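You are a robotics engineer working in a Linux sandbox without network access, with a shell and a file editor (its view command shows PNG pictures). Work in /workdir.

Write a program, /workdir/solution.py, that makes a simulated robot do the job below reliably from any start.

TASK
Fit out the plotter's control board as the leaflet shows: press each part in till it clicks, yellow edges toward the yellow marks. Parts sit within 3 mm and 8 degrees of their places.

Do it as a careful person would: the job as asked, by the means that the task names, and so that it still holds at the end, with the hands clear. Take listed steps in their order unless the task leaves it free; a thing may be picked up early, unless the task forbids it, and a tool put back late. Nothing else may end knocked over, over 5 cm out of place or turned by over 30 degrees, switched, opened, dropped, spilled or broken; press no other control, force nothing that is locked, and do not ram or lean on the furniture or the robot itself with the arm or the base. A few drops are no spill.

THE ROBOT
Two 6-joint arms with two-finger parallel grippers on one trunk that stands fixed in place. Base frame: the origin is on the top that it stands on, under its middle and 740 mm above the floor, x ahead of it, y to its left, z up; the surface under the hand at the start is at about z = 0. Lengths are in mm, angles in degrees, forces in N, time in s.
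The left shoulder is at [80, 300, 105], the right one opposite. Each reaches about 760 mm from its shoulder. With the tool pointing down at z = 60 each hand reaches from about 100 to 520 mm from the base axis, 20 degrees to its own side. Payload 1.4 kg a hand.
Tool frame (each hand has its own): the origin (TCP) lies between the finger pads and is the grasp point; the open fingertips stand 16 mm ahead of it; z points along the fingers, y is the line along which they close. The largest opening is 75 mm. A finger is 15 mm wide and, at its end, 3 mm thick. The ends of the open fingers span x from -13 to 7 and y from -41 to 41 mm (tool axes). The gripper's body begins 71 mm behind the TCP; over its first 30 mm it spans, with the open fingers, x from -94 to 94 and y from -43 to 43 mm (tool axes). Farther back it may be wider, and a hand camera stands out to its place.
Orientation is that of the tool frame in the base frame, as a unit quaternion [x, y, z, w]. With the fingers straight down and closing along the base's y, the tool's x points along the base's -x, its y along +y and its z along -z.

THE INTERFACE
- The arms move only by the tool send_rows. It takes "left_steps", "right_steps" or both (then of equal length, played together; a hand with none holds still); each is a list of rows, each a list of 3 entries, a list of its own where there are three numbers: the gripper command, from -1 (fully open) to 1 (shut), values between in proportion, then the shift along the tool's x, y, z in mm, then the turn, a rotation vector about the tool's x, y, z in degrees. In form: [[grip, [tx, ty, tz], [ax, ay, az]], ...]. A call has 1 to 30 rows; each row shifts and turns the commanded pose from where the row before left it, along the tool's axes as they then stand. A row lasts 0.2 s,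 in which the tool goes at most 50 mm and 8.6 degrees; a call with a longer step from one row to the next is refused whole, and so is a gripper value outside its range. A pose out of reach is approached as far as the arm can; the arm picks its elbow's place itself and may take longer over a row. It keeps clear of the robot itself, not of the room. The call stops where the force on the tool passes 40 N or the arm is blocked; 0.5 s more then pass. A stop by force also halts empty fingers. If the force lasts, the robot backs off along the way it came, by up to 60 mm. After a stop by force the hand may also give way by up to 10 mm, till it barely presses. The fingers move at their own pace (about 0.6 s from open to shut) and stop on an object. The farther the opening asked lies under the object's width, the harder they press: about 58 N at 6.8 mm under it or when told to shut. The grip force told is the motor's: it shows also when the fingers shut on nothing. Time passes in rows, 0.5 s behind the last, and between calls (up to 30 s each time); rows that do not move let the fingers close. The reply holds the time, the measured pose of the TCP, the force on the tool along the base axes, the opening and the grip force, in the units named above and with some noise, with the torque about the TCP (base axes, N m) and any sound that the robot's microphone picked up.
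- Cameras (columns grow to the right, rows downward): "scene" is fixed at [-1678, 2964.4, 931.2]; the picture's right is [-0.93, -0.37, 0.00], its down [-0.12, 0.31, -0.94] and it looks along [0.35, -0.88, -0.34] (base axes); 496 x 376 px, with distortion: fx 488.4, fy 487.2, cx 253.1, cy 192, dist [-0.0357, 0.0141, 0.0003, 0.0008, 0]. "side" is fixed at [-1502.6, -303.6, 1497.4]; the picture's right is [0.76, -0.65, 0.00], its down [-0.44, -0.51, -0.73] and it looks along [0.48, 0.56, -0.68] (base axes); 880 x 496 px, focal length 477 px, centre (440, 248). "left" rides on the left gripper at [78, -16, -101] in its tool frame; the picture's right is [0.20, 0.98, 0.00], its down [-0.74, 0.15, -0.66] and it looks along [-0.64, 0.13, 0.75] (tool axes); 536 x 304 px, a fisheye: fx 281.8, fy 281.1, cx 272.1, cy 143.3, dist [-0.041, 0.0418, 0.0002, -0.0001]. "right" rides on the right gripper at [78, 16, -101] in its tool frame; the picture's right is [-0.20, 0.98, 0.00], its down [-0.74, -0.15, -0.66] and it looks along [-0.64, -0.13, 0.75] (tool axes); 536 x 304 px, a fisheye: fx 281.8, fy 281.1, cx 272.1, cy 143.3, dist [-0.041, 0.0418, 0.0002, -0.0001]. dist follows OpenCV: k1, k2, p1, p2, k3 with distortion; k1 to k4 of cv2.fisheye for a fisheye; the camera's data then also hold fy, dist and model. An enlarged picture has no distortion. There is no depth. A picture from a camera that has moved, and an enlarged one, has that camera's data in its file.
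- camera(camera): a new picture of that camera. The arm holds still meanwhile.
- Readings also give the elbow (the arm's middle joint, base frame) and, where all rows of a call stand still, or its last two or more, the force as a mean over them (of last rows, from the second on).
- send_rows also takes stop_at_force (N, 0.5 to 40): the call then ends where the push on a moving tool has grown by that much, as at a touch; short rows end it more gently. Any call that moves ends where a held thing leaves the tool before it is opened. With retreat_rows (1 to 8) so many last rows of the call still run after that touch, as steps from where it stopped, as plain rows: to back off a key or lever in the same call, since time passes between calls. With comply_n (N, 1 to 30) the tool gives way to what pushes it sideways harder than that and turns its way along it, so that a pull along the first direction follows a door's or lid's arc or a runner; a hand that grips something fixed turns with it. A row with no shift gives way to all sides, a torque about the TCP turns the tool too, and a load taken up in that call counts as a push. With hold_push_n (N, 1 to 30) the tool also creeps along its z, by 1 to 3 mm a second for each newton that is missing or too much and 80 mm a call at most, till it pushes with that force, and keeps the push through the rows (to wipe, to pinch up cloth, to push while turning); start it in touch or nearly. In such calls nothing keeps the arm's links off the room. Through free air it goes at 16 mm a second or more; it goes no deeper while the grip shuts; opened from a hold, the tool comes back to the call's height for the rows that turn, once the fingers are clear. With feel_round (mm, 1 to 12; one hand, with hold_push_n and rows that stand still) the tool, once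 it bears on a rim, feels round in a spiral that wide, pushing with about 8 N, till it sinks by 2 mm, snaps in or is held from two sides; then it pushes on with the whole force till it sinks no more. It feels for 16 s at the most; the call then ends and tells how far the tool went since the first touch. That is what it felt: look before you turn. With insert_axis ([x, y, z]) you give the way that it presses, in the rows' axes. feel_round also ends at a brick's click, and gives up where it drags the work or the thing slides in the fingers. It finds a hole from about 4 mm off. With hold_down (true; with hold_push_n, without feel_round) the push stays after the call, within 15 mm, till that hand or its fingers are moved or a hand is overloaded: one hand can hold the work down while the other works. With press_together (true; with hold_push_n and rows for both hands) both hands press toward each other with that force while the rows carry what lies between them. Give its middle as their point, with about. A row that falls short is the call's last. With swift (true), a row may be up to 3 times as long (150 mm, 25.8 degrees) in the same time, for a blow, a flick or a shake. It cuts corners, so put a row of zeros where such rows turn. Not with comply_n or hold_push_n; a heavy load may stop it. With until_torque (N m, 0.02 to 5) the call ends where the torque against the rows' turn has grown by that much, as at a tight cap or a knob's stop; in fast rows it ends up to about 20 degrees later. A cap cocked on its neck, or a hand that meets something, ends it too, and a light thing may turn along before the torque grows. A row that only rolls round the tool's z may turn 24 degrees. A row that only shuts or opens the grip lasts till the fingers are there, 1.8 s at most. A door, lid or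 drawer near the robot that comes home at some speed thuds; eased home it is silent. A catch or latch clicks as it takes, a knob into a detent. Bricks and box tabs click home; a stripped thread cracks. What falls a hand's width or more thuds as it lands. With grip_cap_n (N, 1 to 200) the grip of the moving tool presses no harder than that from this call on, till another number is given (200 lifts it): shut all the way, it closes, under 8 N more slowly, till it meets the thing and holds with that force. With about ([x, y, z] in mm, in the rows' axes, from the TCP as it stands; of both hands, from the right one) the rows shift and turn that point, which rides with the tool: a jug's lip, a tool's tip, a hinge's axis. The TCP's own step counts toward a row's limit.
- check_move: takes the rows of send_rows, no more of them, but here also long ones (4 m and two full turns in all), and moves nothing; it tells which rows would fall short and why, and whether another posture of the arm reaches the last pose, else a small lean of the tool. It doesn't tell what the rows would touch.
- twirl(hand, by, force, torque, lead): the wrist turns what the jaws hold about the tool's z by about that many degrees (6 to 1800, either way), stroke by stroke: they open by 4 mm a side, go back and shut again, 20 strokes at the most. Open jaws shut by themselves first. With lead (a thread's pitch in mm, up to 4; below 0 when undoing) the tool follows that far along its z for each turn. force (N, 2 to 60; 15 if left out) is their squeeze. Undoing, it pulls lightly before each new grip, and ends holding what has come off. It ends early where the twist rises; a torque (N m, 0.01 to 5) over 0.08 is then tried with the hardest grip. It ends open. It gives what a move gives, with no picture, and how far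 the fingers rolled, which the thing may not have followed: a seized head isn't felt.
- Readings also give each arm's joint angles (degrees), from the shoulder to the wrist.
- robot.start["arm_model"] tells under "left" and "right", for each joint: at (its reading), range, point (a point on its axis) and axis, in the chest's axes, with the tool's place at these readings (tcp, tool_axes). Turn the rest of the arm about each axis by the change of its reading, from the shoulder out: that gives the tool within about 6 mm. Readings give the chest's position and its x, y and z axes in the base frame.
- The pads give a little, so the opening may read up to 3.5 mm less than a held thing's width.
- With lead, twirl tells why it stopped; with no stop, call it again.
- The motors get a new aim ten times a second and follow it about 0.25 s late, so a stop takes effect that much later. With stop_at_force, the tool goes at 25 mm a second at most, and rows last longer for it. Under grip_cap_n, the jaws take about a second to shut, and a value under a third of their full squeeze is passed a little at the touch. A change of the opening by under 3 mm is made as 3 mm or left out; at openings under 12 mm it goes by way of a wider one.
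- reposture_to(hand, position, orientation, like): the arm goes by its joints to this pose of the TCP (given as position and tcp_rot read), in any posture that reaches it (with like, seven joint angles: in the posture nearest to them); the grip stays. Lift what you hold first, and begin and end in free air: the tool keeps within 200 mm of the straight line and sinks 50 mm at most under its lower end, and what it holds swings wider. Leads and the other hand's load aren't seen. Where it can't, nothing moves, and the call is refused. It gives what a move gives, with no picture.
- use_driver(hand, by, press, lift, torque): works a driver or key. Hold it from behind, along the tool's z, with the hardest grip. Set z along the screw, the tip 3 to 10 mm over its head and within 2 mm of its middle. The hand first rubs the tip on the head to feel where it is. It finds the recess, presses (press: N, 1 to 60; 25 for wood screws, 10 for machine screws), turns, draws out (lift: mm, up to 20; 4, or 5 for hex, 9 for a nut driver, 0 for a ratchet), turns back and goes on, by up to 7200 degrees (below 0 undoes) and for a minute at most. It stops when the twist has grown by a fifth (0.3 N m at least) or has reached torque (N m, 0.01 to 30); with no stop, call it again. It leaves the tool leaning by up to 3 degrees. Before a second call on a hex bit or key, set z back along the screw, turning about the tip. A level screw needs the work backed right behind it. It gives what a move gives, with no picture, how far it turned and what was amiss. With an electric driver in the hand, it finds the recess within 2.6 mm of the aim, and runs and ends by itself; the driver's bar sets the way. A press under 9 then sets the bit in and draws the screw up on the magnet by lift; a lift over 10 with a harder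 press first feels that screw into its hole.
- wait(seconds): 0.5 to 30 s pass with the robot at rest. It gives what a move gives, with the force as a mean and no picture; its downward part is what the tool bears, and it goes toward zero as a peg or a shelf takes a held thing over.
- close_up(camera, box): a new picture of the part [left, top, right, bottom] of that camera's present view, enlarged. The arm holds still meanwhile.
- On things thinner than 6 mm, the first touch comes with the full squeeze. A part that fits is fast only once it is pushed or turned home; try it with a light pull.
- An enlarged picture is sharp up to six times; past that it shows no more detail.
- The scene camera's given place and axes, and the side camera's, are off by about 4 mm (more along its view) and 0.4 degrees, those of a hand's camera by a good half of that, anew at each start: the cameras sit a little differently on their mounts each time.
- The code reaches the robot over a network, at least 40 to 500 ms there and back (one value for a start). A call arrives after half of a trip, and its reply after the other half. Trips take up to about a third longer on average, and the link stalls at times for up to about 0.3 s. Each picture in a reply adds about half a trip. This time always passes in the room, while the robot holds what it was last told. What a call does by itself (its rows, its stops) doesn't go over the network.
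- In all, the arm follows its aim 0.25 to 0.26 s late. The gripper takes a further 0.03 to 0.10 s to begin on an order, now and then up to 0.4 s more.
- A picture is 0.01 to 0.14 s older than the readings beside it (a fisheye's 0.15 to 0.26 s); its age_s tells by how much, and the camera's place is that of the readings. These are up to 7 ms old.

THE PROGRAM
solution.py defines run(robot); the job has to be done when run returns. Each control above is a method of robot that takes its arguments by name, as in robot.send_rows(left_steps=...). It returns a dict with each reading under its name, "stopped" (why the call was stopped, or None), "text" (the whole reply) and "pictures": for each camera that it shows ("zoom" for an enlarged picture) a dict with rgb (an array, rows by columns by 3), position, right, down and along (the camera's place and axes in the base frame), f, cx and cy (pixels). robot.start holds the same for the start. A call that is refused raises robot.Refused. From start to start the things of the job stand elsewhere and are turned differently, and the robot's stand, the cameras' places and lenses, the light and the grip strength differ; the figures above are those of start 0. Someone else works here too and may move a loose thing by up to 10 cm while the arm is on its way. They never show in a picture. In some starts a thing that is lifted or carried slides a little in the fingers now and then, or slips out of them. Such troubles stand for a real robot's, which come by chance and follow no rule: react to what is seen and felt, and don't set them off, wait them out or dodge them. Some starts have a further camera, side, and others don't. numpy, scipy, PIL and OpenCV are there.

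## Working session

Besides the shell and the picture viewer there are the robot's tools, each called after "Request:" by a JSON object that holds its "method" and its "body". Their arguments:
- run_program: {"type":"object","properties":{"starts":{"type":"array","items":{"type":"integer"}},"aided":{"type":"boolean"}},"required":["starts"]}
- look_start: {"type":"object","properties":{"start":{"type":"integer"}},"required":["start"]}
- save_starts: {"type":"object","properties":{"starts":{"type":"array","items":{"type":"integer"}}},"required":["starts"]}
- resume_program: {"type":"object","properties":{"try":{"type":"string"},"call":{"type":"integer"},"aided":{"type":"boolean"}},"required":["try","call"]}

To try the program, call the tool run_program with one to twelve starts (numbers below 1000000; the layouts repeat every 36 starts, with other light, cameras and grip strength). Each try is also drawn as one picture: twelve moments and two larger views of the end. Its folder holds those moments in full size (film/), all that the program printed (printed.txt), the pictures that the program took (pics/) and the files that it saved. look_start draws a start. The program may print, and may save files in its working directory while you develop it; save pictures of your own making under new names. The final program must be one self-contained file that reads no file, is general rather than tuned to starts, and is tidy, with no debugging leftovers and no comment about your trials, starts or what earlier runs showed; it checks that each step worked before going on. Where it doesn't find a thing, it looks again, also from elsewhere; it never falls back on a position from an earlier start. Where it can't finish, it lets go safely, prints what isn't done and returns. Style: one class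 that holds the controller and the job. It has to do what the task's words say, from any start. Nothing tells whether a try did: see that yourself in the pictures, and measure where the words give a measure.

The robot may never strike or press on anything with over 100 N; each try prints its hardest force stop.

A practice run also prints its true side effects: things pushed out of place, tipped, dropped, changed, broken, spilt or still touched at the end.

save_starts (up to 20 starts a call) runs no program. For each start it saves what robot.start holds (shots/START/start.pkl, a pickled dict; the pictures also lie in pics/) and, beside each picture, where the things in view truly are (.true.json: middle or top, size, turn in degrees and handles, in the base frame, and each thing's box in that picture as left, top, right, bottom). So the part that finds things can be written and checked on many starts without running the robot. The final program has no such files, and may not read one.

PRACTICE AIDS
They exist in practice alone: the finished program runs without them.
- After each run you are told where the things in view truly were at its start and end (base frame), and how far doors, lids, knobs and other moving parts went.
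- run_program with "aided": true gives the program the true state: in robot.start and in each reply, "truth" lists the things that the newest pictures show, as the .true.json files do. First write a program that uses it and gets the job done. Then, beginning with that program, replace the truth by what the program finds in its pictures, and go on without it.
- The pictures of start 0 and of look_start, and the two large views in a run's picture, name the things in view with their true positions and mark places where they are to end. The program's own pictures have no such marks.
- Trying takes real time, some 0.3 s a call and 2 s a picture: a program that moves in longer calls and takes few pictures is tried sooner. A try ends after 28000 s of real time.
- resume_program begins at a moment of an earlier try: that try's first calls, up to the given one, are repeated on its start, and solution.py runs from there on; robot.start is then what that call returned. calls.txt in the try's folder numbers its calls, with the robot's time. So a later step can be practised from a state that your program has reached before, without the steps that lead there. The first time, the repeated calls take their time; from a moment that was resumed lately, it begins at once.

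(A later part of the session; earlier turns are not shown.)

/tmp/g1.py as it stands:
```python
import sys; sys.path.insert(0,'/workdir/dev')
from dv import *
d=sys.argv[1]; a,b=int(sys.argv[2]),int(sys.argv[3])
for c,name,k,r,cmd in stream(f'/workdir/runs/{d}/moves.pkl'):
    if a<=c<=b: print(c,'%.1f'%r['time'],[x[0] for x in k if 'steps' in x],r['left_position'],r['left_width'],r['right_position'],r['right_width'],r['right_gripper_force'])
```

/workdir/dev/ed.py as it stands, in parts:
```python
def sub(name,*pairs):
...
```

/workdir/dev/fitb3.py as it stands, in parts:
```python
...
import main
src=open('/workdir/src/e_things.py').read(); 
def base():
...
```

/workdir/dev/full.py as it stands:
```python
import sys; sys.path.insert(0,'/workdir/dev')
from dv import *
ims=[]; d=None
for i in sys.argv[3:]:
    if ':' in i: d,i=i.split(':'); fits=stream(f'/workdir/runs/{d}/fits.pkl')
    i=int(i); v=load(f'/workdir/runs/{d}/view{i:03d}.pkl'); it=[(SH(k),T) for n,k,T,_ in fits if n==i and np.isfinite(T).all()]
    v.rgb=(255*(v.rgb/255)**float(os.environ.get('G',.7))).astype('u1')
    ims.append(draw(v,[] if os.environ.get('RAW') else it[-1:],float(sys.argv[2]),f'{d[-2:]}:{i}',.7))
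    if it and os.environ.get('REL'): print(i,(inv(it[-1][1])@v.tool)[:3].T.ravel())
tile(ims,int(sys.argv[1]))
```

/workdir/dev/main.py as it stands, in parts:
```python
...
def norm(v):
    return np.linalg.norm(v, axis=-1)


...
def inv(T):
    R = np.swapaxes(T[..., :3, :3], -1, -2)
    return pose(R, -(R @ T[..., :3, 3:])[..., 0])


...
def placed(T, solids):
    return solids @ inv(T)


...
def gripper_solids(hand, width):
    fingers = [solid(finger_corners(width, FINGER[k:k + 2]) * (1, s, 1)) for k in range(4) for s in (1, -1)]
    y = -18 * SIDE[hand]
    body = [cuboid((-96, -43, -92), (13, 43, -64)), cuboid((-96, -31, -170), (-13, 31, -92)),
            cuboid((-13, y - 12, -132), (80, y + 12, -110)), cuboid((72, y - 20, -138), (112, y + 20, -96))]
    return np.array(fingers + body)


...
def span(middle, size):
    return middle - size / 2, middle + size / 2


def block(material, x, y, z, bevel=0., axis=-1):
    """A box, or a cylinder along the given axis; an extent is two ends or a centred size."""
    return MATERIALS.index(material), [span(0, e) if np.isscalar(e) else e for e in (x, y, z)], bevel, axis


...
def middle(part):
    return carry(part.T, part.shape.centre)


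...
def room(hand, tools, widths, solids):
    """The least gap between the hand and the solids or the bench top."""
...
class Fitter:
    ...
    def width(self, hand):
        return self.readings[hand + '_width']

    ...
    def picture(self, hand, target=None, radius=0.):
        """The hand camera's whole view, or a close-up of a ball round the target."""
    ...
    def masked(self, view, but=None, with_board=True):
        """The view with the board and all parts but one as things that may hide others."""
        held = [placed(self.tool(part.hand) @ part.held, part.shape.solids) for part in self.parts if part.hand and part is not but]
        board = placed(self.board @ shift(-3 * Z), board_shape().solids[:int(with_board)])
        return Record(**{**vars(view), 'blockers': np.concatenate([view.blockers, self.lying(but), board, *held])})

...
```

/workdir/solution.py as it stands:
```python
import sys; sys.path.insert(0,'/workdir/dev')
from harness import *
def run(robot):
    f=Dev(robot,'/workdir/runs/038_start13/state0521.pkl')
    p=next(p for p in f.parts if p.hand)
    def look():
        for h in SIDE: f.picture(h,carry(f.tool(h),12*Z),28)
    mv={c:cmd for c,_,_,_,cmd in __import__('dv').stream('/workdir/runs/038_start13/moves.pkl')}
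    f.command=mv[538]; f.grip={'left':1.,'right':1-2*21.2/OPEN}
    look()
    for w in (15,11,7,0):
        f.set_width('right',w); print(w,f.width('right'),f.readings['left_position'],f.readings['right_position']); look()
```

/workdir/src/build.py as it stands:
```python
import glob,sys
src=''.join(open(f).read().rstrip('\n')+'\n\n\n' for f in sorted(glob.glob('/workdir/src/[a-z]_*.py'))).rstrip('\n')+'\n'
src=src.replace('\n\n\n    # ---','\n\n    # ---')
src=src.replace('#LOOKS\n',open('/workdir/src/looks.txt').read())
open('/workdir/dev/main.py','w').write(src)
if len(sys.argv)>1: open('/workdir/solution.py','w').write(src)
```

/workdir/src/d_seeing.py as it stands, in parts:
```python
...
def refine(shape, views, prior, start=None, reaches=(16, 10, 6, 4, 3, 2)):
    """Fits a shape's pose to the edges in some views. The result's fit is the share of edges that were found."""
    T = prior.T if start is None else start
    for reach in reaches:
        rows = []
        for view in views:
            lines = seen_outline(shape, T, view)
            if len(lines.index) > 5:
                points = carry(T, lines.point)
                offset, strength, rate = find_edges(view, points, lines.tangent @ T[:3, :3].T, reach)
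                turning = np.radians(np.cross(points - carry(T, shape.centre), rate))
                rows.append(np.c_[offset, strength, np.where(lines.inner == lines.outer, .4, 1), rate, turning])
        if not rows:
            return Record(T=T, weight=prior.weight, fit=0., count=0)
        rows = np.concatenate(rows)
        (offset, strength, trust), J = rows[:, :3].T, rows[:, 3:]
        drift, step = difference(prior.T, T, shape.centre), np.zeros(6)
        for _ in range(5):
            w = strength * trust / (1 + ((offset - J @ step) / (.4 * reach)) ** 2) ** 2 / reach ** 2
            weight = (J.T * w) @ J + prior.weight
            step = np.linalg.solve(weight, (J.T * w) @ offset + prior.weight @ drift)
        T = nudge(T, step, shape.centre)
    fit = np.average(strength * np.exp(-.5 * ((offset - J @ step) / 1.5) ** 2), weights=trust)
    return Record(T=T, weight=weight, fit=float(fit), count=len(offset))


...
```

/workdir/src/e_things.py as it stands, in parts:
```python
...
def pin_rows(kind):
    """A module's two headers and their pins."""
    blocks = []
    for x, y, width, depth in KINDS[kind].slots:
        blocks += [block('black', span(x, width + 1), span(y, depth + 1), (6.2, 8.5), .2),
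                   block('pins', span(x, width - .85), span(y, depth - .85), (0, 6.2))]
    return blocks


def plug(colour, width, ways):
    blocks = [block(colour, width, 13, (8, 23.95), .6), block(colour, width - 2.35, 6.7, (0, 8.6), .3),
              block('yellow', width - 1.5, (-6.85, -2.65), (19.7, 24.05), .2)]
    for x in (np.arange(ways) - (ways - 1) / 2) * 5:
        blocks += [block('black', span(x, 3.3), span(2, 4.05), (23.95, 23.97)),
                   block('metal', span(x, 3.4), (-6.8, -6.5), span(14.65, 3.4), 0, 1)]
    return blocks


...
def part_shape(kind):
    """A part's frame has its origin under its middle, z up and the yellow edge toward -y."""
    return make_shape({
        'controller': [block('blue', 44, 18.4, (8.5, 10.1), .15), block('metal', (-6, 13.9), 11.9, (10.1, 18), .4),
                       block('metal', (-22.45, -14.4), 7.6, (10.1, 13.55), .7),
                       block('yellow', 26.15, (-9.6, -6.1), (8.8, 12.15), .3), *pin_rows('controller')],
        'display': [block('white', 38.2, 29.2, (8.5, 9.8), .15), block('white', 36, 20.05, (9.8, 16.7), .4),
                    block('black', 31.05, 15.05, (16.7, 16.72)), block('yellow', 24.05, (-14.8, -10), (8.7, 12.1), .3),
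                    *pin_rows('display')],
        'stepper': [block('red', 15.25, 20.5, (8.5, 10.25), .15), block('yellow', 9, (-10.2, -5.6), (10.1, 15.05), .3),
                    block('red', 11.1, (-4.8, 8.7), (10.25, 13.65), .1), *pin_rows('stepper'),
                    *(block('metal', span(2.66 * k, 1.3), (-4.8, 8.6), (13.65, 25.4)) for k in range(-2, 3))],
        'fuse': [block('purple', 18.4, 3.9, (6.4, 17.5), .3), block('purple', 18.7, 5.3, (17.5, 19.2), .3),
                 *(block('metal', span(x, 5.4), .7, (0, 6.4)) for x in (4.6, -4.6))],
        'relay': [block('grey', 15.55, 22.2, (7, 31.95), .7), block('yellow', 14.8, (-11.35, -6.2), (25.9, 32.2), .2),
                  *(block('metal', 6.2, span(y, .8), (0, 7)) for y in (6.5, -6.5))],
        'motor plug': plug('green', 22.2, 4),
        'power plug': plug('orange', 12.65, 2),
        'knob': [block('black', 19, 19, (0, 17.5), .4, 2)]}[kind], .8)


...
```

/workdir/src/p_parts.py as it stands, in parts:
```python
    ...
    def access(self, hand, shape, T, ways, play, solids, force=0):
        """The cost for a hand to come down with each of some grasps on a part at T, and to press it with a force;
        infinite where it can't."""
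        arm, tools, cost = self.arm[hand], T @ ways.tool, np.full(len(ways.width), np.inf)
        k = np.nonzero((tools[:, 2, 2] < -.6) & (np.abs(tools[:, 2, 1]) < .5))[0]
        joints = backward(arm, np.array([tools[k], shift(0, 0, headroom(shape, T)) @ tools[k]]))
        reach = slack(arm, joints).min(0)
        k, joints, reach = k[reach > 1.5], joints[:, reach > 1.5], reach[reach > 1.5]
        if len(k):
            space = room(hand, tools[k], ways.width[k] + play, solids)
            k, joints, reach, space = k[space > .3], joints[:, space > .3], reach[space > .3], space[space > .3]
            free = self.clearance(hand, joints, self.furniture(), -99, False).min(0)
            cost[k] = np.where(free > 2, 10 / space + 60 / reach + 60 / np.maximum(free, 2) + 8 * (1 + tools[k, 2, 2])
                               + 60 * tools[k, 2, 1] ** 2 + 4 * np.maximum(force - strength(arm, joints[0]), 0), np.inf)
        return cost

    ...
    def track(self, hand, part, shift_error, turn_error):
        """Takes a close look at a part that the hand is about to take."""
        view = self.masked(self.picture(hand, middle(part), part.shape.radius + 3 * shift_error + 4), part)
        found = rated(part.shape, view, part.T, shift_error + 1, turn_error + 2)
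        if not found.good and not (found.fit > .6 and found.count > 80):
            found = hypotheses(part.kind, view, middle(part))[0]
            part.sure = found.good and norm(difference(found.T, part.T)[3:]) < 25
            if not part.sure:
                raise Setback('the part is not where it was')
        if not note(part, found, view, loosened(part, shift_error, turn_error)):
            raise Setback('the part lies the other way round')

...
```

```bash
cd /workdir; cat src/o_survey.py; sed -n 1,14p src/g_search.py;  sed -n '68,85p;99,114p;163,189p' src/g_search.py; grep -n "def hidden" -A14 src/a_geom.py
```

```text
    # ------------------------------------------------------------ finding things

    def loose(self):
        return [part for part in self.parts if not part.hand and part.step is None]

    def forget(self, part):
        self.parts = [other for other in self.parts if other is not part]

    def lying(self, but=None):
        """The solids of the parts that no hand holds."""
        return np.concatenate([np.zeros((0, FACES, 4)), *(placed(part.T, part.shape.solids) for part in self.parts
                                                          if part is not but and not part.hand)])

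    def things(self, but=None):
        """The solids of all that lies on the bench."""
        return np.concatenate([placed(self.board, board_shape().solids), self.lying(but),
                               *(placed(T, holder_shape(number).solids) for number, T in self.holders.items())])

    def masked(self, view, but=None, with_board=True):
        """The view with the board and all parts but one as things that may hide others."""
        held = [placed(self.tool(part.hand) @ part.held, part.shape.solids) for part in self.parts if part.hand and part is not but]
        board = placed(self.board @ shift(-3 * Z), board_shape().solids[:int(with_board)])
        return Record(**{**vars(view), 'blockers': np.concatenate([view.blockers, self.lying(but), board, *held])})

    def place_leaflet(self, views):
        guess = shift(530, self.board[1, 3], 0) @ turn(2, -90) @ turn(0, 64)
        start = swarm(*leaflet_tints(), views, guess, (35, 100, 1, .3, .3, 6), self.random, size=1200, rounds=8)[0]
        found = refine(leaflet_shape(), views, belief(start, (15, 15, 1), (.3, .3, 4)), reaches=(8, 6, 4, 3, 2))
        if found.fit > .35 and found.count > 150:
            self.leaflet = placed(found.T, cuboid((-215, -5, -130), (215, 302, 4)))
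        return found.fit > .5 and found.count > 150

    def place_holder(self, number, views):
        shape = holder_shape(number)
        guess = self.holders.get(number, self.board @ shift(540 * number - 270, 0, -BOARD_TOP))
        views = [view for view in views if shows(view, guess[None, :3, 3] + grid((-40, 40), (-60, 60), (5,))).sum() > 1][-4:]
        if not views:
            return False
        start = swarm(*top_tints(shape, M.pink), views, guess, (40, 40, 1, .2, .2, 14), self.random, size=1000)[0]
        found = refine(shape, views, belief(start, (10, 10, 1), (.3, .3, 5)), reaches=(6, 4, 3, 2))
        if found.fit > .4 and found.count > 300:
            self.holders[number] = found.T
        return found.fit > .5 and found.count > 300

    def spots(self):
        """Where the middle of a part may be, and how likely that is."""
        spots = SPOTS.copy()
        x, y, _ = np.abs(carry(inv(self.board), spots)).T
        spots[(x < 112) & (y < 75), 2] += BOARD_TOP
        reach = np.hypot(spots[:, 0] - 60, np.abs(spots[:, 1]) - 300)
        chance = (x < 625) * (reach < 700) * (spots[:, 0] > 0) * np.exp(-.5 * (x / 420) ** 2 - .5 * (y / 260) ** 2)
        return spots, chance

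    def overlook(self, wanted):
        """Takes a wide picture of the spots that are wanted most."""
        spots, best = self.spots()[0], (0, None, None)
        points = spots[self.random.choice(len(spots), 250, p=wanted / wanted.sum())]
        for hand in SIDE:
            targets = points[self.random.integers(len(points), size=1500)]
            bearing, roll, height, distance = self.random.uniform((0, 0, 50, 280), (360, 360, 90, 420), (1500, 4)).T
            eyes = shift(targets) @ turn(2, bearing) @ turn(1, 90 + height) @ shift(-distance[:, None] * Z) @ turn(2, roll) @ turn(0, -10)
            for joints in self.postures(hand, eyes)[:40]:
                eye = (forward(self.arm[hand], joints) @ self.mount[hand])[:3, 3]
                gain = self.sees(hand, joints, points[norm(points - eye) < 1.8 * eye[2]]).sum() / (12 + self.effort(hand, joints))
                best = max(best, (gain, hand, joints), key=lambda option: option[0])
        _, hand, joints = best
        if hand is None:
            raise Setback('there is no place to look from')
        self.park(OTHER[hand])
        self.travel(hand, joints)
        return self.picture(hand)

    def view_cost(self, hand, joints, point, earlier):
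        """How badly a point shows from a posture; also when that is too much like earlier lines of sight."""
        sight = point - (forward(self.arm[hand], joints) @ self.mount[hand])[:3, 3]
        alike = max((unit(sight) @ unit(point - eye) for eye in earlier), default=0)
        hidden_share = 1 - self.sees(hand, joints, point + grid((-22, 22), (-22, 22), (8,))).mean()
        return 40 * hidden_share + max(norm(sight) - 240, 0) / 15 + 40 * max(unit(sight)[2] + .62, 0) + 60 * max(alike - .75, 0)

    def face(self, point, earlier=()):
        """Brings a camera to where it sees a point well, unless one is there. Returns its hand."""
        options = [(self.view_cost(hand, self.joints(hand), point, earlier), hand, None) for hand in SIDE]
        if min(options)[0] < 4:
            return min(options)[1]
        for hand, distance in itertools.product(SIDE, (205, 270, 340)):
            postures = self.vantages(hand, point, distance, (42, 75), 500)
            for joints in postures[np.argsort(self.effort(hand, postures) + self.random.uniform(0, 2, len(postures)))[:14]]:
                options.append((self.view_cost(hand, joints, point, earlier) + self.effort(hand, joints) + 1, hand, joints))
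        _, hand, joints = min(options, key=lambda option: option[0])
        if joints is not None:
            self.park(OTHER[hand])
            self.travel(hand, joints)
        return hand

    def examine(self, point, kinds, earlier):
        """Takes a close look at a clue. Returns the part that is there, if any, and where the camera was."""
        view = self.masked(self.picture(self.face(point, earlier), point, 42))
        kind, found = max(((kind, hypotheses(kind, view, point)[0]) for kind in kinds), key=lambda entry: entry[1].score)
        part = new_part(kind, found.T)
        if not (found.good and -8 < lowest(part.shape, part.T) < 36 and gap(middle(part), self.lying()) > 2):
            return None, view.eye[:3, 3]
        note(part, found, view, part)
        self.parts.append(part)
        return part, view.eye[:3, 3]

    def study(self, part):
        """Looks at a part from other sides, till two views agree on its pose. Forgets it if it isn't there."""
        eyes = [part.view.eye[:3, 3]]
        for _ in range(3):
            view = self.masked(self.picture(self.face(middle(part), eyes), middle(part), part.shape.radius + 16), part)
            eyes.append(view.eye[:3, 3])
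            fresh = hypotheses(part.kind, view, middle(part))[:3] + [rated(part.shape, view, part.T, 3, 4)]
            new, old = max(((new, rated(part.shape, part.view, new.T, 3, 3)) for new in fresh),
                           key=lambda pair: pair[0].score + pair[1].score)
            if new.good:
                first, part.yellow = (old, part.view) if old.good else (new, view), 1.
                note(part, *first, belief(new.T, 30, 30))
                if old.good:
                    note(part, new, view, loosened(part, 1.5, .5))
                    part.sure = True
                    return
        self.forget(part)

    def missing(self):
        return Counter(kind for kind, _, _ in STEPS) - Counter(part.kind for part in self.parts)

    def leads(self, sheets, misses, least):
        """The spots where missing parts seem to be, each with the kinds that it may be."""
        spots, chance = self.spots()
        maps = {kind: clue_map(sheets, kind) * (chance > 0) for kind in self.missing()}
        for part in self.parts:
            for values in maps.values():
                values[norm(spots[:, :2] - middle(part)[:2]) < part.shape.radius * (.6 if part.sure else 1.2)] = 0
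        for point, kinds, _ in misses:
            for kind in maps.keys() & kinds:
                maps[kind][norm(spots - point) < 20] *= .55
        leads = []
        for kind, values in maps.items():
            k = values.argmax()
            if values[k] > least:
                leads.append((spots[k].astype(float), [other for other in maps if maps[other][k] >= .6 * values[k]], values[k]))
        return leads

    def nearness(self, point, earlier=()):
        return min(self.view_cost(hand, self.joints(hand), point, earlier) for hand in SIDE)

    def search(self, around=None, rounds=16):
        """Looks over the bench till all parts are found, first of all round a given point."""
        spots, chance = self.spots()
        if around is not None:
            chance = chance * (.02 + np.exp(-.5 * (norm(spots - around) / 70) ** 2))
        views, self.overviews = [self.update(view) for view in self.overviews], []
        furniture = [partial(self.place_holder, number) for number in (0, 1)] + [self.place_leaflet] * bool(views)
        sheets, misses, seen = [], [], np.zeros(len(spots))
        for count in range(rounds):
            if count or not views:
                with suppress(Setback):
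                    views.append(self.overlook(chance * .15 ** seen))
            furniture = [place for place in furniture if not (views and place(views))]
            for view in views[len(sheets):]:
                sheets.append(chart(view, spots, self.board, np.r_[FIXED[3:], [self.leaflet - (0, 0, 0, 6)]]))
                strike(sheets[-1], self.lying())
                seen[sheets[-1].index] += 1
            while sheets and self.follow_lead(sheets, misses, max(.4 - .035 * count, .1)):
                pass
            if not self.missing():
                return

    def follow_lead(self, sheets, misses, least):
        """Takes the handiest close look that is due. Tells whether there was one."""
        looks = [(self.nearness(point) - 10 * strength, point, kinds, None) for point, kinds, strength in self.leads(sheets, misses, least)]
        looks += [(self.nearness(middle(part), [part.view.eye[:3, 3]]), middle(part), None, part) for part in self.loose() if not part.sure]
        if not looks:
            return False
        _, point, kinds, part = min(looks, key=lambda look: look[0])
        try:
            if part:
                self.study(part)
                if part.sure:
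                    for sheet in sheets:
                        strike(sheet, placed(part.T, part.shape.solids))
                else:
                    misses.append((point, [part.kind], part.view.eye[:3, 3]))
            else:
                found, eye = self.examine(point, kinds, [eye for other, _, eye in misses if norm(other - point) < 25])
                misses.append((point, [] if found else kinds, eye))
        except Setback:
            self.forget(part)
            misses.append((point, list(KINDS), point + Z))
        return True
# ---------------------------------------------------------------- recognising parts

CELLS = 26
PLAY = 6


def colours_of(shape):
    return [material for material in np.unique(shape.material) if material < M.metal]


def window(centre, cell, count):
    """Points of a square grid round a point of the camera's frame, at right angles to the line of sight."""
    steps = (np.arange(count) - count / 2 + .5) * cell
    return carry(facing(centre), np.stack([*np.meshgrid(steps, steps), np.full((count, count), norm(centre))], -1))
def agreement(shape, T, view, count=64):
    """How well the view's colours suit a pose: the mean evidence where the shape is coloured, that for
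    its yellow edge in square millimetres, and the share of it that shows."""
    points = carry(view.eye, window(carry(inv(view.eye) @ T, shape.centre), 2 * shape.radius / count, count)).reshape(-1, 3)
    eye = carry(inv(T), view.eye[:3, 3])
    rays = carry(inv(T), points) - eye
    depth, index, _ = cast(shape, eye, rays)
    label = shape.material[index]
    points, label = carry(T, eye + depth[label < M.metal, None] * rays[label < M.metal]), label[label < M.metal]
    seen = shows(view, points)
    uv, label = project(view, points[seen])[None], label[seen]
    if len(label) < 30:
        return Record(colour=0., yellow=0., share=0.)
    values = np.choose(label, [sample(evidence(view, m), uv)[0] if m in label else 0 for m in range(M.metal)])
    return Record(colour=values.mean(), share=seen.mean(),
                  yellow=values[label == M.yellow].sum() * (2 * shape.radius / count) ** 2)


def hypotheses(kind, view, point):
    """The poses that a part of this kind near the point may have, the likeliest first."""
    shape = part_shape(kind)
    found = [rated(shape, view, T, 4, 7, size=600, keep=1) for T in likely_poses(kind, view, point, 6)]
    best = max(found, key=lambda each: each.score).T
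    found += [rated(shape, view, best @ turn(2, angle), 3, 4) for angle in (0, 180)]
    return sorted(found, key=lambda each: -each.score)


# ---------------------------------------------------------------- clues on the bench

SPOT_ROWS = (234, 600)
SPOTS = grid(3. * np.arange(SPOT_ROWS[0]) - 40, 3. * np.arange(SPOT_ROWS[1]) - 900, (12,)).astype('f4')
NEUTRAL = (M.white, M.grey, M.black, M.metal)


# ---------------------------------------------------------------- what is known of a part

def new_part(kind, T):
    """A part lies at T, unless a hand has it at the pose held in its tool frame. In its socket, it has a step."""
    return Record(kind=kind, shape=part_shape(kind), T=T, weight=belief(T, 30, 30).weight, view=None, sure=False,
                  yellow=0., hand=None, held=None, width=0., step=None, moves=0, misses=0)


def middle(part):
    return carry(part.T, part.shape.centre)


def lowest(shape, T):
    return carry(T, shape.corners)[..., 2].min(-1)


def astray(part, goal):
    """How far a part's prongs are from standing over their places at a goal."""
    error = difference(part.T, goal)
    return norm(error[:2]) + .7 * part.shape.radius * np.radians(abs(error[5]))


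def headroom(shape, T):
    """How far a part has to be lifted to be carried clear of the other things."""
    return max(CRUISE - lowest(shape, T), 20)


129:def hidden(eye, points, solids, margin=0.):
130-    """Which points have a solid between them and the eye."""
131-    behind = np.zeros(len(points), bool)
132-    for planes in solids:
133-        start, rate = planes[:, :3] @ eye + planes[:, 3] - margin, planes[:, :3] @ (points - eye).T + 1e-9
134-        t = -start[:, None] / rate
135-        enter, leave = np.where(rate < 0, t, 0).max(0), np.where(rate > 0, t, 1).min(0)
136-        behind |= np.maximum(enter, 0) < np.minimum(leave, 1)
137-    return behind
138-
139-
140-# ---------------------------------------------------------------- the robot
141-
142-SIDE = {'left': 1, 'right': -1}
143-OTHER = {'left': 'right', 'right': 'left'}
```

```bash
cd /workdir/dev; python3 - <<'E'
from ed import sub
sub('e_things.py',("        'display': [block('white', 38.2","        'relay': [block("),
"""        'display': [block('white', 38.3, 29.25, (8.5, 9.95), .15), block('white', 36.3, 20.2, (9.95, 16.5), .4),
                    block('black', 31.1, 15, (16.5, 16.52)), block('yellow', 24.1, (-14.9, -10.1), (8.85, 12.05), .3),
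                    *pin_rows('display')],
        'stepper': [block('red', 15.4, 20.45, (8.5, 10.35), .15), block('yellow', 9.1, (-10.22, -5.5), (10.25, 15.05), .3),
                    block('red', 11.1, (-4.7, 9.1), (10.35, 13.65), .1), *pin_rows('stepper'),
                    *(block('metal', span(2.69 * k, 1.33), (-4.6, 9.05), (13.65, 25.12)) for k in range(-2, 3))],
        'fuse': [block('purple', 18.2, 4.4, (6.45, 17.5), .3), block('purple', 18.7, 5.5, (17.5, 19.27), .3),
                 *(block('metal', span(x, 5.25), .82, (-.05, 6.45)) for x in (4.57, -4.57))],
""",
"(6.2, 8.5), .2)","(6.2, 8.5), .2)",
"span(x, width + 1), span(y, depth + 1)","span(x, width + 1.15), span(y, depth + 1.15)",
"(8, 23.95), .6)","(8, 23.8), .6)","(23.95, 23.97)","(23.8, 23.82)")
sub('d_seeing.py',"""    fit = np.average(strength * np.exp(-.5 * ((offset - J @ step) / 1.5) ** 2), weights=trust)""",
"""    fit = np.average(strength * np.exp(-.5 * ((offset - J @ step) / np.maximum(1.5, .2 * norm(J[:, :3]))) ** 2), weights=trust)""")
sub('p_parts.py',"""            space = room(hand, tools[k], ways.width[k] + play, solids)
""","""            space = np.minimum(*(room(hand, tools[k], ways.width[k] + extra, solids) for extra in (play, -1.5)))
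""",
"""        view = self.masked(self.picture(hand, middle(part), part.shape.radius + 3 * shift_error + 4), part)
""","""        view = self.masked(self.picture(hand, middle(part), part.shape.radius + 3 * shift_error + 4), part)
        if part.hand:
            view.blockers[9:21] = placed(part.T @ inv(part.held), gripper_solids(part.hand, round(part.width, 1)))
""")
E
sed -n '/def sub/,$p' ed.py; grep -n "'relay': \[block" ../src/e_things.py; cd ..; python3 src/build.py; cd runs; grep -B14 "out of reach')" 038_start4/log.txt | cut -c1-170; grep -B8 "stopped on its way" 038_start9/log.txt | cut -c1-220; grep -B4 "no free way" 038_start12/log.txt | cut -c1-170
```

```text
def sub(name,*pairs):
    s=open('/workdir/src/'+name).read()
    for a,b in zip(pairs[::2],pairs[1::2]):
        if isinstance(a,tuple):
            i=s.index(a[0]); j=s.index(a[1],i) if a[1] else len(s); s=s[:i]+b+s[j:]
        else:
            assert a in s,(name,a); s=s.replace(a,b)
    open('/workdir/src/'+name,'w').write(s)
60:        'relay': [block('grey', 15.55, 22.2, (7, 31.95), .7), block('yellow', 14.8, (-11.35, -6.2), (25.9, 32.2), .2),
[555 c400 v118]     inspect fit 0.71 col 0.66 yel 24 sh 0.98 n300 [-2.4  0.6  0.4  0.7  1.4 -0.1] y2.5
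[555 c400 v118] STEP 3 stepper cpu 87 real 686
[555 c400 v118]   insert right stepper down -0.69 str 13
[560 c403 v119]     inspect fit 0.70 col 0.54 yel 22 sh 0.98 n292 [-0.2 -0.1  0.3  0.2  0.2 -0. ] y2.5
[565 c405 v119]     watch 2 d 270 el 0.85 own el 0.22 cos -0.12
[567 c408 v121]     fit b 0.84 0.85 p 0.66 rel [-1.8  0.8 19.2] [-0.4  3.6  2. ] held [-0.2  0.1 -0.4] F [2.7, 4.6, 1.8]
[574 c416 v123]     fit b 0.84 0.84 p 0.69 rel [0.2 1.3 9.4] [-0.   0.7  0.3] held [-0.1  0.1  0.1] F [2.4, 2.9, 0.6]
[582 c424 v125]     fit b 0.83 0.84 p 0.69 rel [0.3 0.2 7.7] [-0.1 -0.3 -0.1] held [ 0.   0.1 -0.1] F [2.9, 4.0, 0.9]
[585 c428 v127]     fit b 0.84 0.85 p 0.70 rel [1.2 0.8 5.8] [ 0.1 -0.3 -0. ] held [ 0.   0.1 -0. ] F [-2.7, -4.3, 3.3]
[595 c438 v129]     fit b 0.83 0.85 p 0.68 rel [0.3 1.  9.1] [ 0.2 -0.1 -0.2] held [-0.  -0.1  0.1] F [2.0, 2.0, 1.2]
[602 c446 v131]     fit b 0.84 0.85 p 0.68 rel [ 0.8 -0.1  6.3] [-0.2 -0.1  0.1] held [ 0.1 -0.  -0.3] F [3.2, 3.3, 2.4]
[605 c450 v133]     fit b 0.83 0.85 p 0.70 rel [0.6 0.  5.3] [ 0.1  0.9 -0.4] held [-0.  -0.  -0.1] F [-3.1, -4.5, 3.9]
[609 c452 v133]     bear [ -0.   -0.  -13.9] [-1.8 -1.5 -6.8] [0.9, 1.3, 11.9]
[610 c455 v135]     fit b 0.84 0.84 p 0.72 rel [ 0.1 -0.   2.1] [ 0.   2.9 -0.4] held [-0.2  0.  -0.2] F [-5.4, -8.6, -0.2]
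[613 c457 v135]   SETBACK Setback('the pose is out of reach') ['deliver', 'insert', 'let_go', 'lift', 'glide']
[1366 c1048 v277]   hand_over right w 13.4 cost 47 angle 150 [ 34.   7. 126. -54.  50.  46.]
[1374 c1052 v278]     inspect fit 0.78 col 0.82 yel 0 sh 0.89 n104 [-0.  -0.1  0.1  0.1  0.5  0. ] y2.5
[1378 c1055 v279]     track fit 0.71 col 0.93 yel 5 sh 0.53 n146 [-0.6 -1.4  3.5 -0.7 -0.6  0. ]
[1380 c1057 v280]     track fit 0.65 col 0.93 yel 6 sh 0.45 n132 [-0.7 -0.1 -0.7  0.5 -0.1  1.2]
[1381 c1059 v281]     track fit 0.65 col 0.89 yel 6 sh 0.38 n124 [-0.3  0.2 -0.2 -0.2  0.6 -0.3]
[1391 c1063 v281]     clasp w 13.7/13.4 now 13.7 ov 11.6 err [-0.3  0.  -0.3] sag [ 0. -0.  0.  0.  0.  0.]
[1394 c1068 v281]   >> stopped in row 6 (right hand): the force on the tool passed its limit at 46 N (the readings are from after the stop) (hand on the other arm)
[1396 c1071 v281]   >> stopped in row 7 (right hand): the force on the tool passed its limit at 46 N (the readings are from after the stop) (hand on the other arm)
[1398 c1071 v281]   SETBACK Setback('the arm was stopped on its way') ['deliver', 'pass_on', 'hand_over', 'back_off', 'park', 'travel', 'follow']
[262 c129 v49]     bear [ -0.   -0.  -19.8] [-0.7  3.5 -2.7] [-1.0, -1.2, 19.0]
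[266 c133 v49]     bear [0. 0. 8.] [1.2 1.7 2.9] [-1.1, -3.5, -7.3]
[267 c134 v49]     bear [0.  0.  8.5] [1.9 1.5 3.9] [0.7, 3.6, -6.9]
[298 c135 v49]       wait [(0.0, np.float64(19.0), 19.0), (17.3, np.float64(71.4), -1.9)]
[306 c142 v49]   SETBACK Setback('there is no free way for the arm') ['fetch', 'take', 'unnest', 'park', 'travel', 'route']
```

```bash
cd /workdir; python3 /tmp/g1.py 038_start9 1058 1072; REL=1 python3 dev/full.py 4 .9 038_start9:278 279 280 281; ls runs/038_start9/film | tail -3
```

```text
1058 1381.1 ['l'] [371.9, 92.6, 256.4] 23.2 [369.0, 62.5, 247.5] 22.8 54.5
1060 1382.8 ['l'] [373.3, 81.9, 251.9] 23.2 [368.9, 62.5, 247.4] 22.8 54.2
1061 1388.5 ['l'] [373.2, 81.7, 250.6] 13.7 [369.0, 62.4, 247.1] 22.8 53.8
1062 1389.5 ['l'] [374.4, 83.8, 251.4] 13.7 [368.9, 62.4, 247.1] 22.8 53.8
1063 1390.6 ['l'] [373.5, 82.3, 251.3] 13.7 [368.9, 62.4, 247.2] 22.8 54.1
1064 1391.7 ['r'] [372.3, 82.1, 252.0] 13.7 [370.3, 61.2, 245.2] 31.9 0.1
1066 1393.6 ['r'] [356.4, 58.3, 254.0] 13.3 [354.5, 30.9, 246.1] 31.9 1.2
1068 1395.5 ['r'] [362.0, 39.7, 262.4] 13.3 [361.9, 14.7, 254.5] 31.9 0.0
1069 1396.3 [] [361.1, 40.8, 262.0] 13.3 [361.0, 16.4, 254.2] 31.9 0.1
1071 1398.4 ['r'] [330.4, 5.0, 263.7] 13.3 [329.8, -20.1, 255.8] 31.9 0.1
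1072 1399.3 [] [330.0, 5.0, 263.7] 13.3 [329.1, -19.8, 255.8] 31.9 0.3
278 [ 0.    1.    0.    0.01  0.   -1.   -1.    0.   -0.01  9.62 -0.78 11.99]
279 [  0.51  -0.01  -0.86  -0.01   1.    -0.02   0.86   0.02   0.51 -67.88   1.85 -22.06]
280 [  0.47   0.01  -0.88  -0.01   1.     0.     0.88   0.01   0.47 -37.96  -1.73  -5.89]
281 [  0.51   0.01  -0.86   0.     1.     0.01   0.86  -0.01   0.51 -20.52  -0.36   0.66]
09_979s.png
10_1206s.png
11_1399s.png
```

View /tmp/a.png

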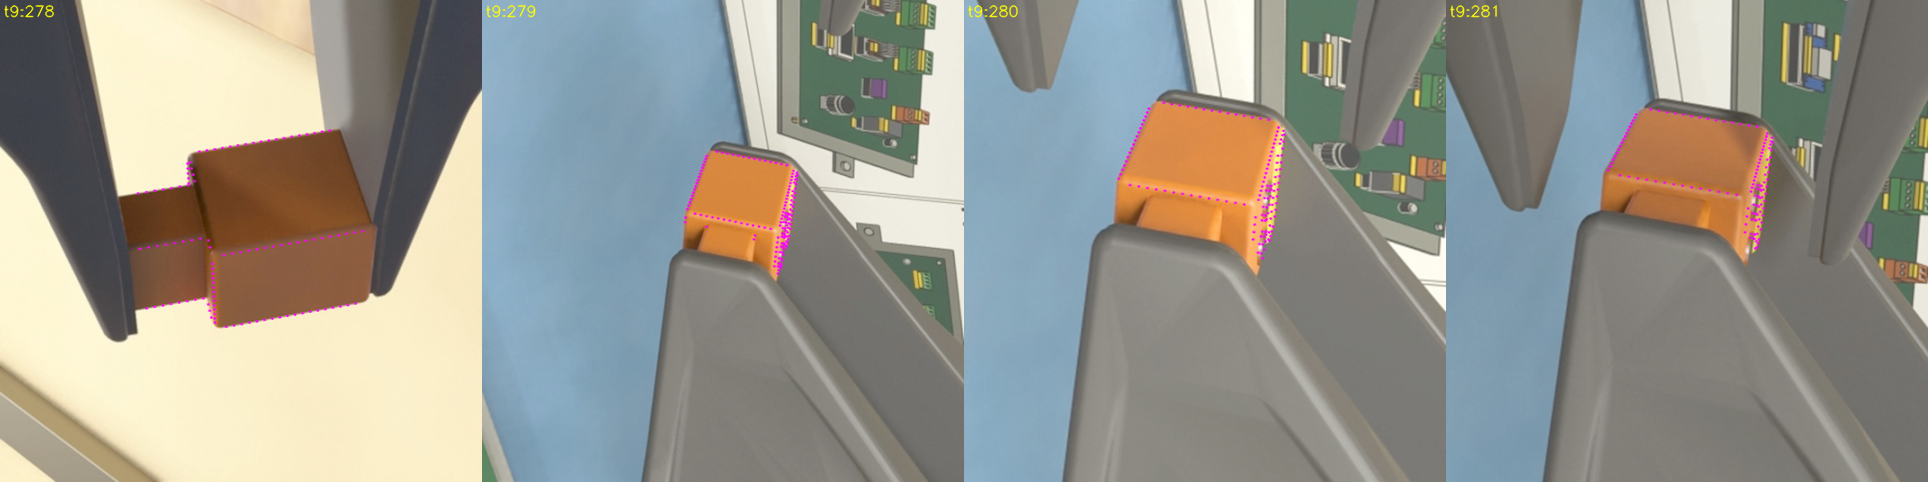

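```bash
cd /workdir/runs; sed -n '/STEP 7/,$p' 038_start13/log.txt | sed -n '/insert/,$p' | head -32| cut -c1-150; echo; sed -n '/STEP 3/,$p' 038_start6/log.txt | sed -n '/insert/,$p' | head -32 | cut -c1-150; echo;  sed -n '/STEP 6/,$p' 038_start4/log.txt | sed -n '/insert/,$p' | head -24 | cut -c1-150
```

```text
[1447 c901 v226]   insert left motor plug down -0.97 str 35
[1451 c903 v227]     inspect fit 0.70 col 0.65 yel 17 sh 0.83 n203 [ 0.2 -0.1 -0.3  0.  -0.5 -0.1] y2.5
[1459 c905 v227]     watch 2 d 269 el 0.36 own el 0.69 cos 0.19
[1460 c908 v229]     fit b 0.78 0.77 p 0.81 rel [ 1.3 -0.1 22.7] [ 0.4 -0.2  0.4] held [-0.1  0.1 -0.1] F [-0.3, 0.0, 1.1]
[1469 c916 v231]     fit b 0.77 0.77 p 0.80 rel [ 1.8  0.4 10.5] [-0.1  0.1 -0.2] held [0. 0. 0.] F [-1.0, 0.8, -0.2]
[1476 c924 v233]     fit b 0.76 0.77 p 0.80 rel [ 0.2  0.6 10.8] [-0.1 -0.1  0.1] held [-0.1  0.   0.1] F [-1.6, 0.3, 0.4]
[1480 c928 v235]     fit b 0.76 0.77 p 0.80 rel [0.8 1.9 8.3] [ 0.5 -0.5  0. ] held [ 0.  0. -0.] F [0.1, -0.8, 5.8]
[1489 c938 v237]     fit b 0.76 0.77 p 0.80 rel [-1.2 -0.2 10.4] [-0.1  0.2  0.2] held [ 0.1  0.  -0. ] F [-1.1, 0.8, 0.0]
[1492 c942 v239]     fit b 0.77 0.77 p 0.80 rel [-0.7  0.3 10.5] [-0.1  0.1  0.1] held [-0. -0. -0.] F [-0.2, 0.1, -0.4]
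[1496 c946 v241]     fit b 0.77 0.78 p 0.81 rel [0.6 2.7 8.3] [ 0.6 -0.2 -0. ] held [-0.  0.  0.] F [0.9, -0.1, 6.3]
[1505 c956 v243]     fit b 0.77 0.77 p 0.78 rel [ 0.2 -1.1  9.3] [ 0.1 -0.4 -0.2] held [-0.  0. -0.] F [2.4, -0.4, 0.2]
[1507 c959 v245]     fit b 0.77 0.77 p 0.80 rel [-0.5  0.7 10.7] [0.1 0.2 0.1] held [ 0. -0.  0.] F [-2.6, 1.2, -0.5]
[1511 c963 v247]     fit b 0.75 0.77 p 0.79 rel [1.3 1.7 8.3] [ 0.3 -0.3 -0.1] held [-0.   0.   0.1] F [0.5, -0.4, 6.0]
[1520 c973 v249]     fit b 0.78 0.77 p 0.79 rel [-1.   0.6 10.4] [-0.1 -0.1  0.3] held [ 0.  -0.1 -0.1] F [-1.5, 2.0, -0.8]
[1523 c977 v251]     fit b 0.78 0.77 p 0.81 rel [0.2 2.6 8.2] [ 0.6 -0.1 -0.1] held [0. 0. 0.] F [0.6, 0.6, 5.8]
[1533 c987 v253]     fit b 0.76 0.77 p 0.78 rel [ 0.8 -1.   9.2] [-0.1  0.1 -0. ] held [-0.  0. -0.] F [2.3, -0.1, 1.0]
[1540 c995 v255]     fit b 0.77 0.77 p 0.81 rel [ 1.5 -0.  10.9] [-0.2  0.3 -0. ] held [ 0. -0. -0.] F [-0.4, 0.9, 0.0]
[1544 c999 v257]     fit b 0.75 0.78 p 0.81 rel [2.8 2.6 8.3] [ 0.5  0.  -0.1] held [-0.   0.   0.2] F [-2.2, 1.5, 3.3]
[1554 c1009 v259]     fit b 0.76 0.78 p 0.80 rel [-0.1 -0.4 10. ] [-0.2 -0.2  0.2] held [ 0.1 -0.1 -0.1] F [1.1, -0.9, 0.1]
[1562 c1017 v261]     fit b 0.77 0.78 p 0.81 rel [-1.2  0.1 10.6] [0.1 0.  0.2] held [ 0.  0. -0.] F [2.2, -0.4, 0.3]
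[1569 c1025 v263]     fit b 0.76 0.79 p 0.80 rel [-0.1  0.6 10.6] [ 0.3  0.1 -0.2] held [0. 0. 0.] F [-0.1, -0.8, -0.1]
[1576 c1032 v265]     fit b 0.75 0.78 p 0.78 rel [-0.7 -1.1 10.8] [-0.   0.1  0. ] held [-0.1  0.   0.1] F [-0.2, -0.1, -0.3]
[1580 c1036 v267]     fit b 0.78 0.78 p 0.79 rel [0.7 1.7 8.3] [ 0.7 -0.3  0. ] held [ 0. -0. -0.] F [-1.2, 0.4, 4.4]
[1583 c1038 v267]   SETBACK Setback('the motor plug does not go in') ['deliver', 'insert']
[1583 c1038 v267] TIME UP
[1583 c1038 v267] END cpu 160 real 1658

[1013 c904 v257]   insert right stepper down -0.86 str 26
[1018 c906 v258]     inspect fit 0.71 col 0.58 yel 59 sh 0.92 n422 [ 0.  -0.1 -0.   0.7  0.1 -0.7] y2.5
[1023 c908 v258]     watch 2 d 271 el 0.42 own el 0.46 cos 0.47
[1024 c911 v260]     fit b 0.88 0.85 p 0.78 rel [-1.7 -0.6 16.5] [ 1.6 -0.6  0.1] held [-1.  -0.2  1.3] F [1.2, 4.8, 0.3]
[1032 c919 v262]     fit b 0.88 0.86 p 0.78 rel [ 1.   1.4 10.7] [ 0.2 -0.   0.2] held [-0. -0.  0.] F [0.2, 1.4, 0.4]
[1039 c927 v264]     fit b 0.87 0.86 p 0.76 rel [-0.1 -1.6  7.4] [-0.2 -0.9  0.2] held [ 0.1 -0.1 -0.1] F [3.0, 4.3, 1.5]
[1046 c935 v266]     fit b 0.86 0.86 p 0.77 rel [-1.1 -0.8  8.4] [ 0.3 -0.3  0.3] held [ 0. -0.  0.] F [-1.0, -1.8, -0.5]
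[1052 c943 v268]     fit b 0.87 0.86 p 0.78 rel [ 0.  -1.6  7.3] [-0.1 -0.2 -0.1] held [-0. -0.  0.] F [0.7, -0.5, -0.2]
[1054 c945 v268]   >> right hand out of reach, approached as far as the arm can: row 2 (row 2: the arm would meet the other arm; short by 14.0 mm and 
[1055 c947 v270]     fit b 0.86 0.86 p 0.77 rel [ 0.  -1.1  7.1] [-0.  -0.6  0.9] held [ 0.   0.  -0.1] F [0.5, 0.3, 1.9]
[1055 c948 v270]   check: right hand would fall short: row 1, 2, 3, 4 (row 1: the arm would meet the other arm; short by 16.0 mm and 3.0 degrees; anot
[1055 c948 v270]     bear [ -0.  -0. -14.] [0. 0. 0.] [0.5, 0.3, 1.9]
[1057 c951 v272]     fit b 0.87 0.86 p 0.76 rel [ 0.  -1.   6.9] [ 0.1 -0.6  0.9] held [-0. -0. -0.] F [-0.2, 0.0, 0.2]
[1066 c961 v274]     fit b 0.87 0.85 p 0.77 rel [0.  0.1 7.2] [0.  0.  0.3] held [-0.   0.   0.1] F [0.4, 2.4, 1.5]
[1068 c963 v274]   >> right hand out of reach, approached as far as the arm can: row 1 (row 1: the arm would meet the other arm; short by 10.0 mm and 
[1069 c965 v276]     fit b 0.87 0.86 p 0.77 rel [-0.   0.4  6.2] [0.3 0.2 0.1] held [-0.  -0.  -0.1] F [-3.0, -5.8, 1.7]
[1069 c966 v276]   check: right hand would fall short: row 1, 2, 3, 4 (row 1: the arm would meet the other arm; short by 16.0 mm and 3.0 degrees; anot
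[1069 c966 v276]     bear [ -0.  -0. -14.] [0. 0. 0.] [-3.0, -5.8, 1.7]
[1070 c969 v278]     fit b 0.87 0.86 p 0.77 rel [0.  0.4 6.2] [ 0.2  0.2 -0. ] held [0. 0. 0.] F [-1.2, -2.5, -0.8]
[1079 c979 v280]     fit b 0.88 0.86 p 0.78 rel [-2.6  1.9 10.3] [0.4 0.7 0.2] held [-0.1  0.   0.1] F [-0.6, -1.1, -0.1]
[1082 c982 v280]   >> right hand out of reach, approached as far as the arm can: row 1 (row 1: the arm would meet the other arm; short by 4.0 mm and 1
[1086 c987 v282]     fit b 0.87 0.86 p 0.77 rel [-0.3 -0.8  7.9] [-0.2 -0.4 -0.2] held [ 0.  -0.1 -0.1] F [1.0, 1.8, 0.8]
[1093 c995 v284]     fit b 0.87 0.85 p 0.77 rel [-1.5  0.5  9.5] [ 0.1  0.2 -0.1] held [-0.  0.  0.] F [0.7, 0.4, 0.3]
[1100 c1003 v286]     fit b 0.87 0.86 p 0.76 rel [ 0.9 -0.   9.2] [ 0.2 -0.5 -0.3] held [ 0.  -0.  -0.1] F [-0.4, -0.4, 0.3]
[1102 c1005 v286]   >> right hand out of reach, approached as far as the arm can: row 1 (row 1: the arm would meet the other arm; short by 10.0 mm and
[1102 c1007 v288]     fit b 0.86 0.86 p 0.77 rel [-2.   1.   6.6] [0.2 0.1 0.1] held [ 0. -0.  0.] F [0.3, 1.1, 2.7]
[1111 c1017 v290]     fit b 0.87 0.86 p 0.77 rel [-0.1 -0.4  7.9] [-0.1 -0.2  0. ] held [-0.  -0.  -0.1] F [-1.1, -2.2, -0.1]
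[1118 c1025 v292]     fit b 0.87 0.86 p 0.77 rel [-1.9  0.2  6.5] [-0.2 -0.1 -0.1] held [ 0.  0. -0.] F [1.0, 4.4, 3.3]
[1124 c1033 v294]     fit b 0.87 0.86 p 0.78 rel [-2.   1.   6.6] [0.1 0.4 0.2] held [ 0.  -0.  -0.1] F [2.1, 4.0, 2.7]
[1131 c1041 v296]     fit b 0.87 0.86 p 0.78 rel [0.2 0.5 8.4] [-0.1 -0.1  0.1] held [-0.   0.   0.1] F [1.1, 1.1, -1.0]
[1134 c1045 v298]     fit b 0.86 0.87 p 0.77 rel [-0.   0.5  5.8] [-0.   0.  -0.1] held [ 0. -0. -0.] F [0.1, -0.2, 6.9]
[1137 c1047 v298]     bear [ -0.  -0. -14.] [-0.8 -0.1 -2. ] [-0.4, 1.2, 15.7]

[938 c739 v203]   insert right relay down -0.86 str 25
[943 c741 v204]     inspect fit 0.74 col 0.52 yel 125 sh 0.92 n203 [-0.   0.  -0.   0.1  0.1  0.2] y2.5
[949 c743 v204]     watch 2 d 269 el 0.53 own el 0.49 cos 0.04
[950 c746 v206]     fit b 0.83 0.81 p 0.78 rel [ 3.9 -0.1 12.4] [-0.4 -1.5 -0.9] held [ 0.2 -0.  -0.5] F [1.2, 4.1, 0.8]
[958 c754 v208]     fit b 0.83 0.80 p 0.72 rel [-0.6 -0.1  7.6] [-0.6 -0.1 -0.4] held [ 0.1 -0.1  0.1] F [1.7, 5.0, 1.3]
[964 c762 v210]     fit b 0.84 0.80 p 0.73 rel [0.4 0.5 8.8] [-0.2 -0.2 -0.3] held [-0.  0.  0.] F [-1.5, -1.5, -1.2]
[971 c770 v212]     fit b 0.82 0.80 p 0.73 rel [-0.6 -0.1  7.8] [-0.3 -0.  -0.7] held [ 0.  -0.1 -0. ] F [-1.9, -3.5, -1.8]
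[978 c778 v214]     fit b 0.81 0.80 p 0.74 rel [ 0.4 -0.   8.7] [-0.2 -1.1 -0.2] held [-0.  0.  0.] F [-2.6, -5.6, -1.4]
[982 c782 v216]     fit b 0.81 0.81 p 0.75 rel [-0.8 -0.2  7. ] [ 0.1 -0.2 -0.2] held [ 0.  -0.1 -0. ] F [1.0, 1.1, 6.7]
[984 c784 v216]     bear [ -0.  -0. -14.] [-1.8  0.2 -2.3] [0.3, 0.9, 14.6]
[986 c786 v216]     bear [ -0.  -0. -22.] [-3.9 -1.3 -3.9] [-1.1, -1.5, 20.7]
[988 c787 v216]     bear [ -0.   -0.  -24.1] [-4.5 -1.8 -0.9] [-0.2, 0.2, 23.3]
[989 c790 v218]     fit b 0.83 0.80 p 0.71 rel [-0.7 -0.2  6.9] [ 0.3 -0.2 -0. ] held [ 0.  0. -0.] F [1.4, 3.0, 3.1]
[998 c800 v220]     fit b 0.84 0.81 p 0.75 rel [-0.1 -2.2 10.3] [-0.3 -0.  -0.1] held [-0. -0.  0.] F [-1.4, -2.0, -1.7]
[1002 c806 v222]     fit b 0.84 0.81 p 0.77 rel [-0.2 -0.  10. ] [ 0.1  0.1 -0.2] held [-0.  -0.1 -0. ] F [-2.4, -4.3, -1.7]
[1006 c810 v224]     fit b 0.81 0.80 p 0.74 rel [-0.8 -0.2  7. ] [0.1 0.2 0.9] held [ 0.  0. -0.] F [0.5, 2.3, 7.0]
[1008 c812 v224]     bear [ -0.  -0. -14.] [-2.5  0.5 -2.7] [0.3, 1.3, 13.8]
[1010 c814 v224]     bear [ -0.  -0. -22.] [-4.4 -1.7 -4.1] [-0.4, 0.8, 21.6]
[1012 c815 v224]     bear [ -0.   -0.  -23.8] [-4.6 -1.4 -0.9] [-1.4, -0.8, 23.8]
[1012 c818 v226]     fit b 0.81 0.80 p 0.74 rel [-0.7 -0.2  6.9] [0.5 0.4 0.4] held [ 0. -0. -0.] F [2.0, 7.7, 4.5]
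[1022 c828 v228]     fit b 0.84 0.80 p 0.73 rel [ 0.3 -2.2  9. ] [-0.1 -0.3  0.8] held [-0.1  0.1  0. ] F [-0.8, -1.7, -0.8]
[1028 c836 v230]     fit b 0.83 0.80 p 0.76 rel [ 0.4 -0.2  7.9] [-0.  -0.1 -0.2] held [0. 0. 0.] F [2.1, 4.4, 1.1]
[1035 c844 v232]     fit b 0.83 0.80 p 0.77 rel [ 0.7 -0.7 11.2] [ 0.1  0.1 -0.2] held [-0. -0. -0.] F [0.0, -4.0, -2.1]
[1042 c852 v234]     fit b 0.84 0.80 p 0.78 rel [ 0.7 -1.1 12.4] [-0.   0.3  0.1] held [ 0. -0. -0.] F [-1.0, -2.7, -1.2]
```

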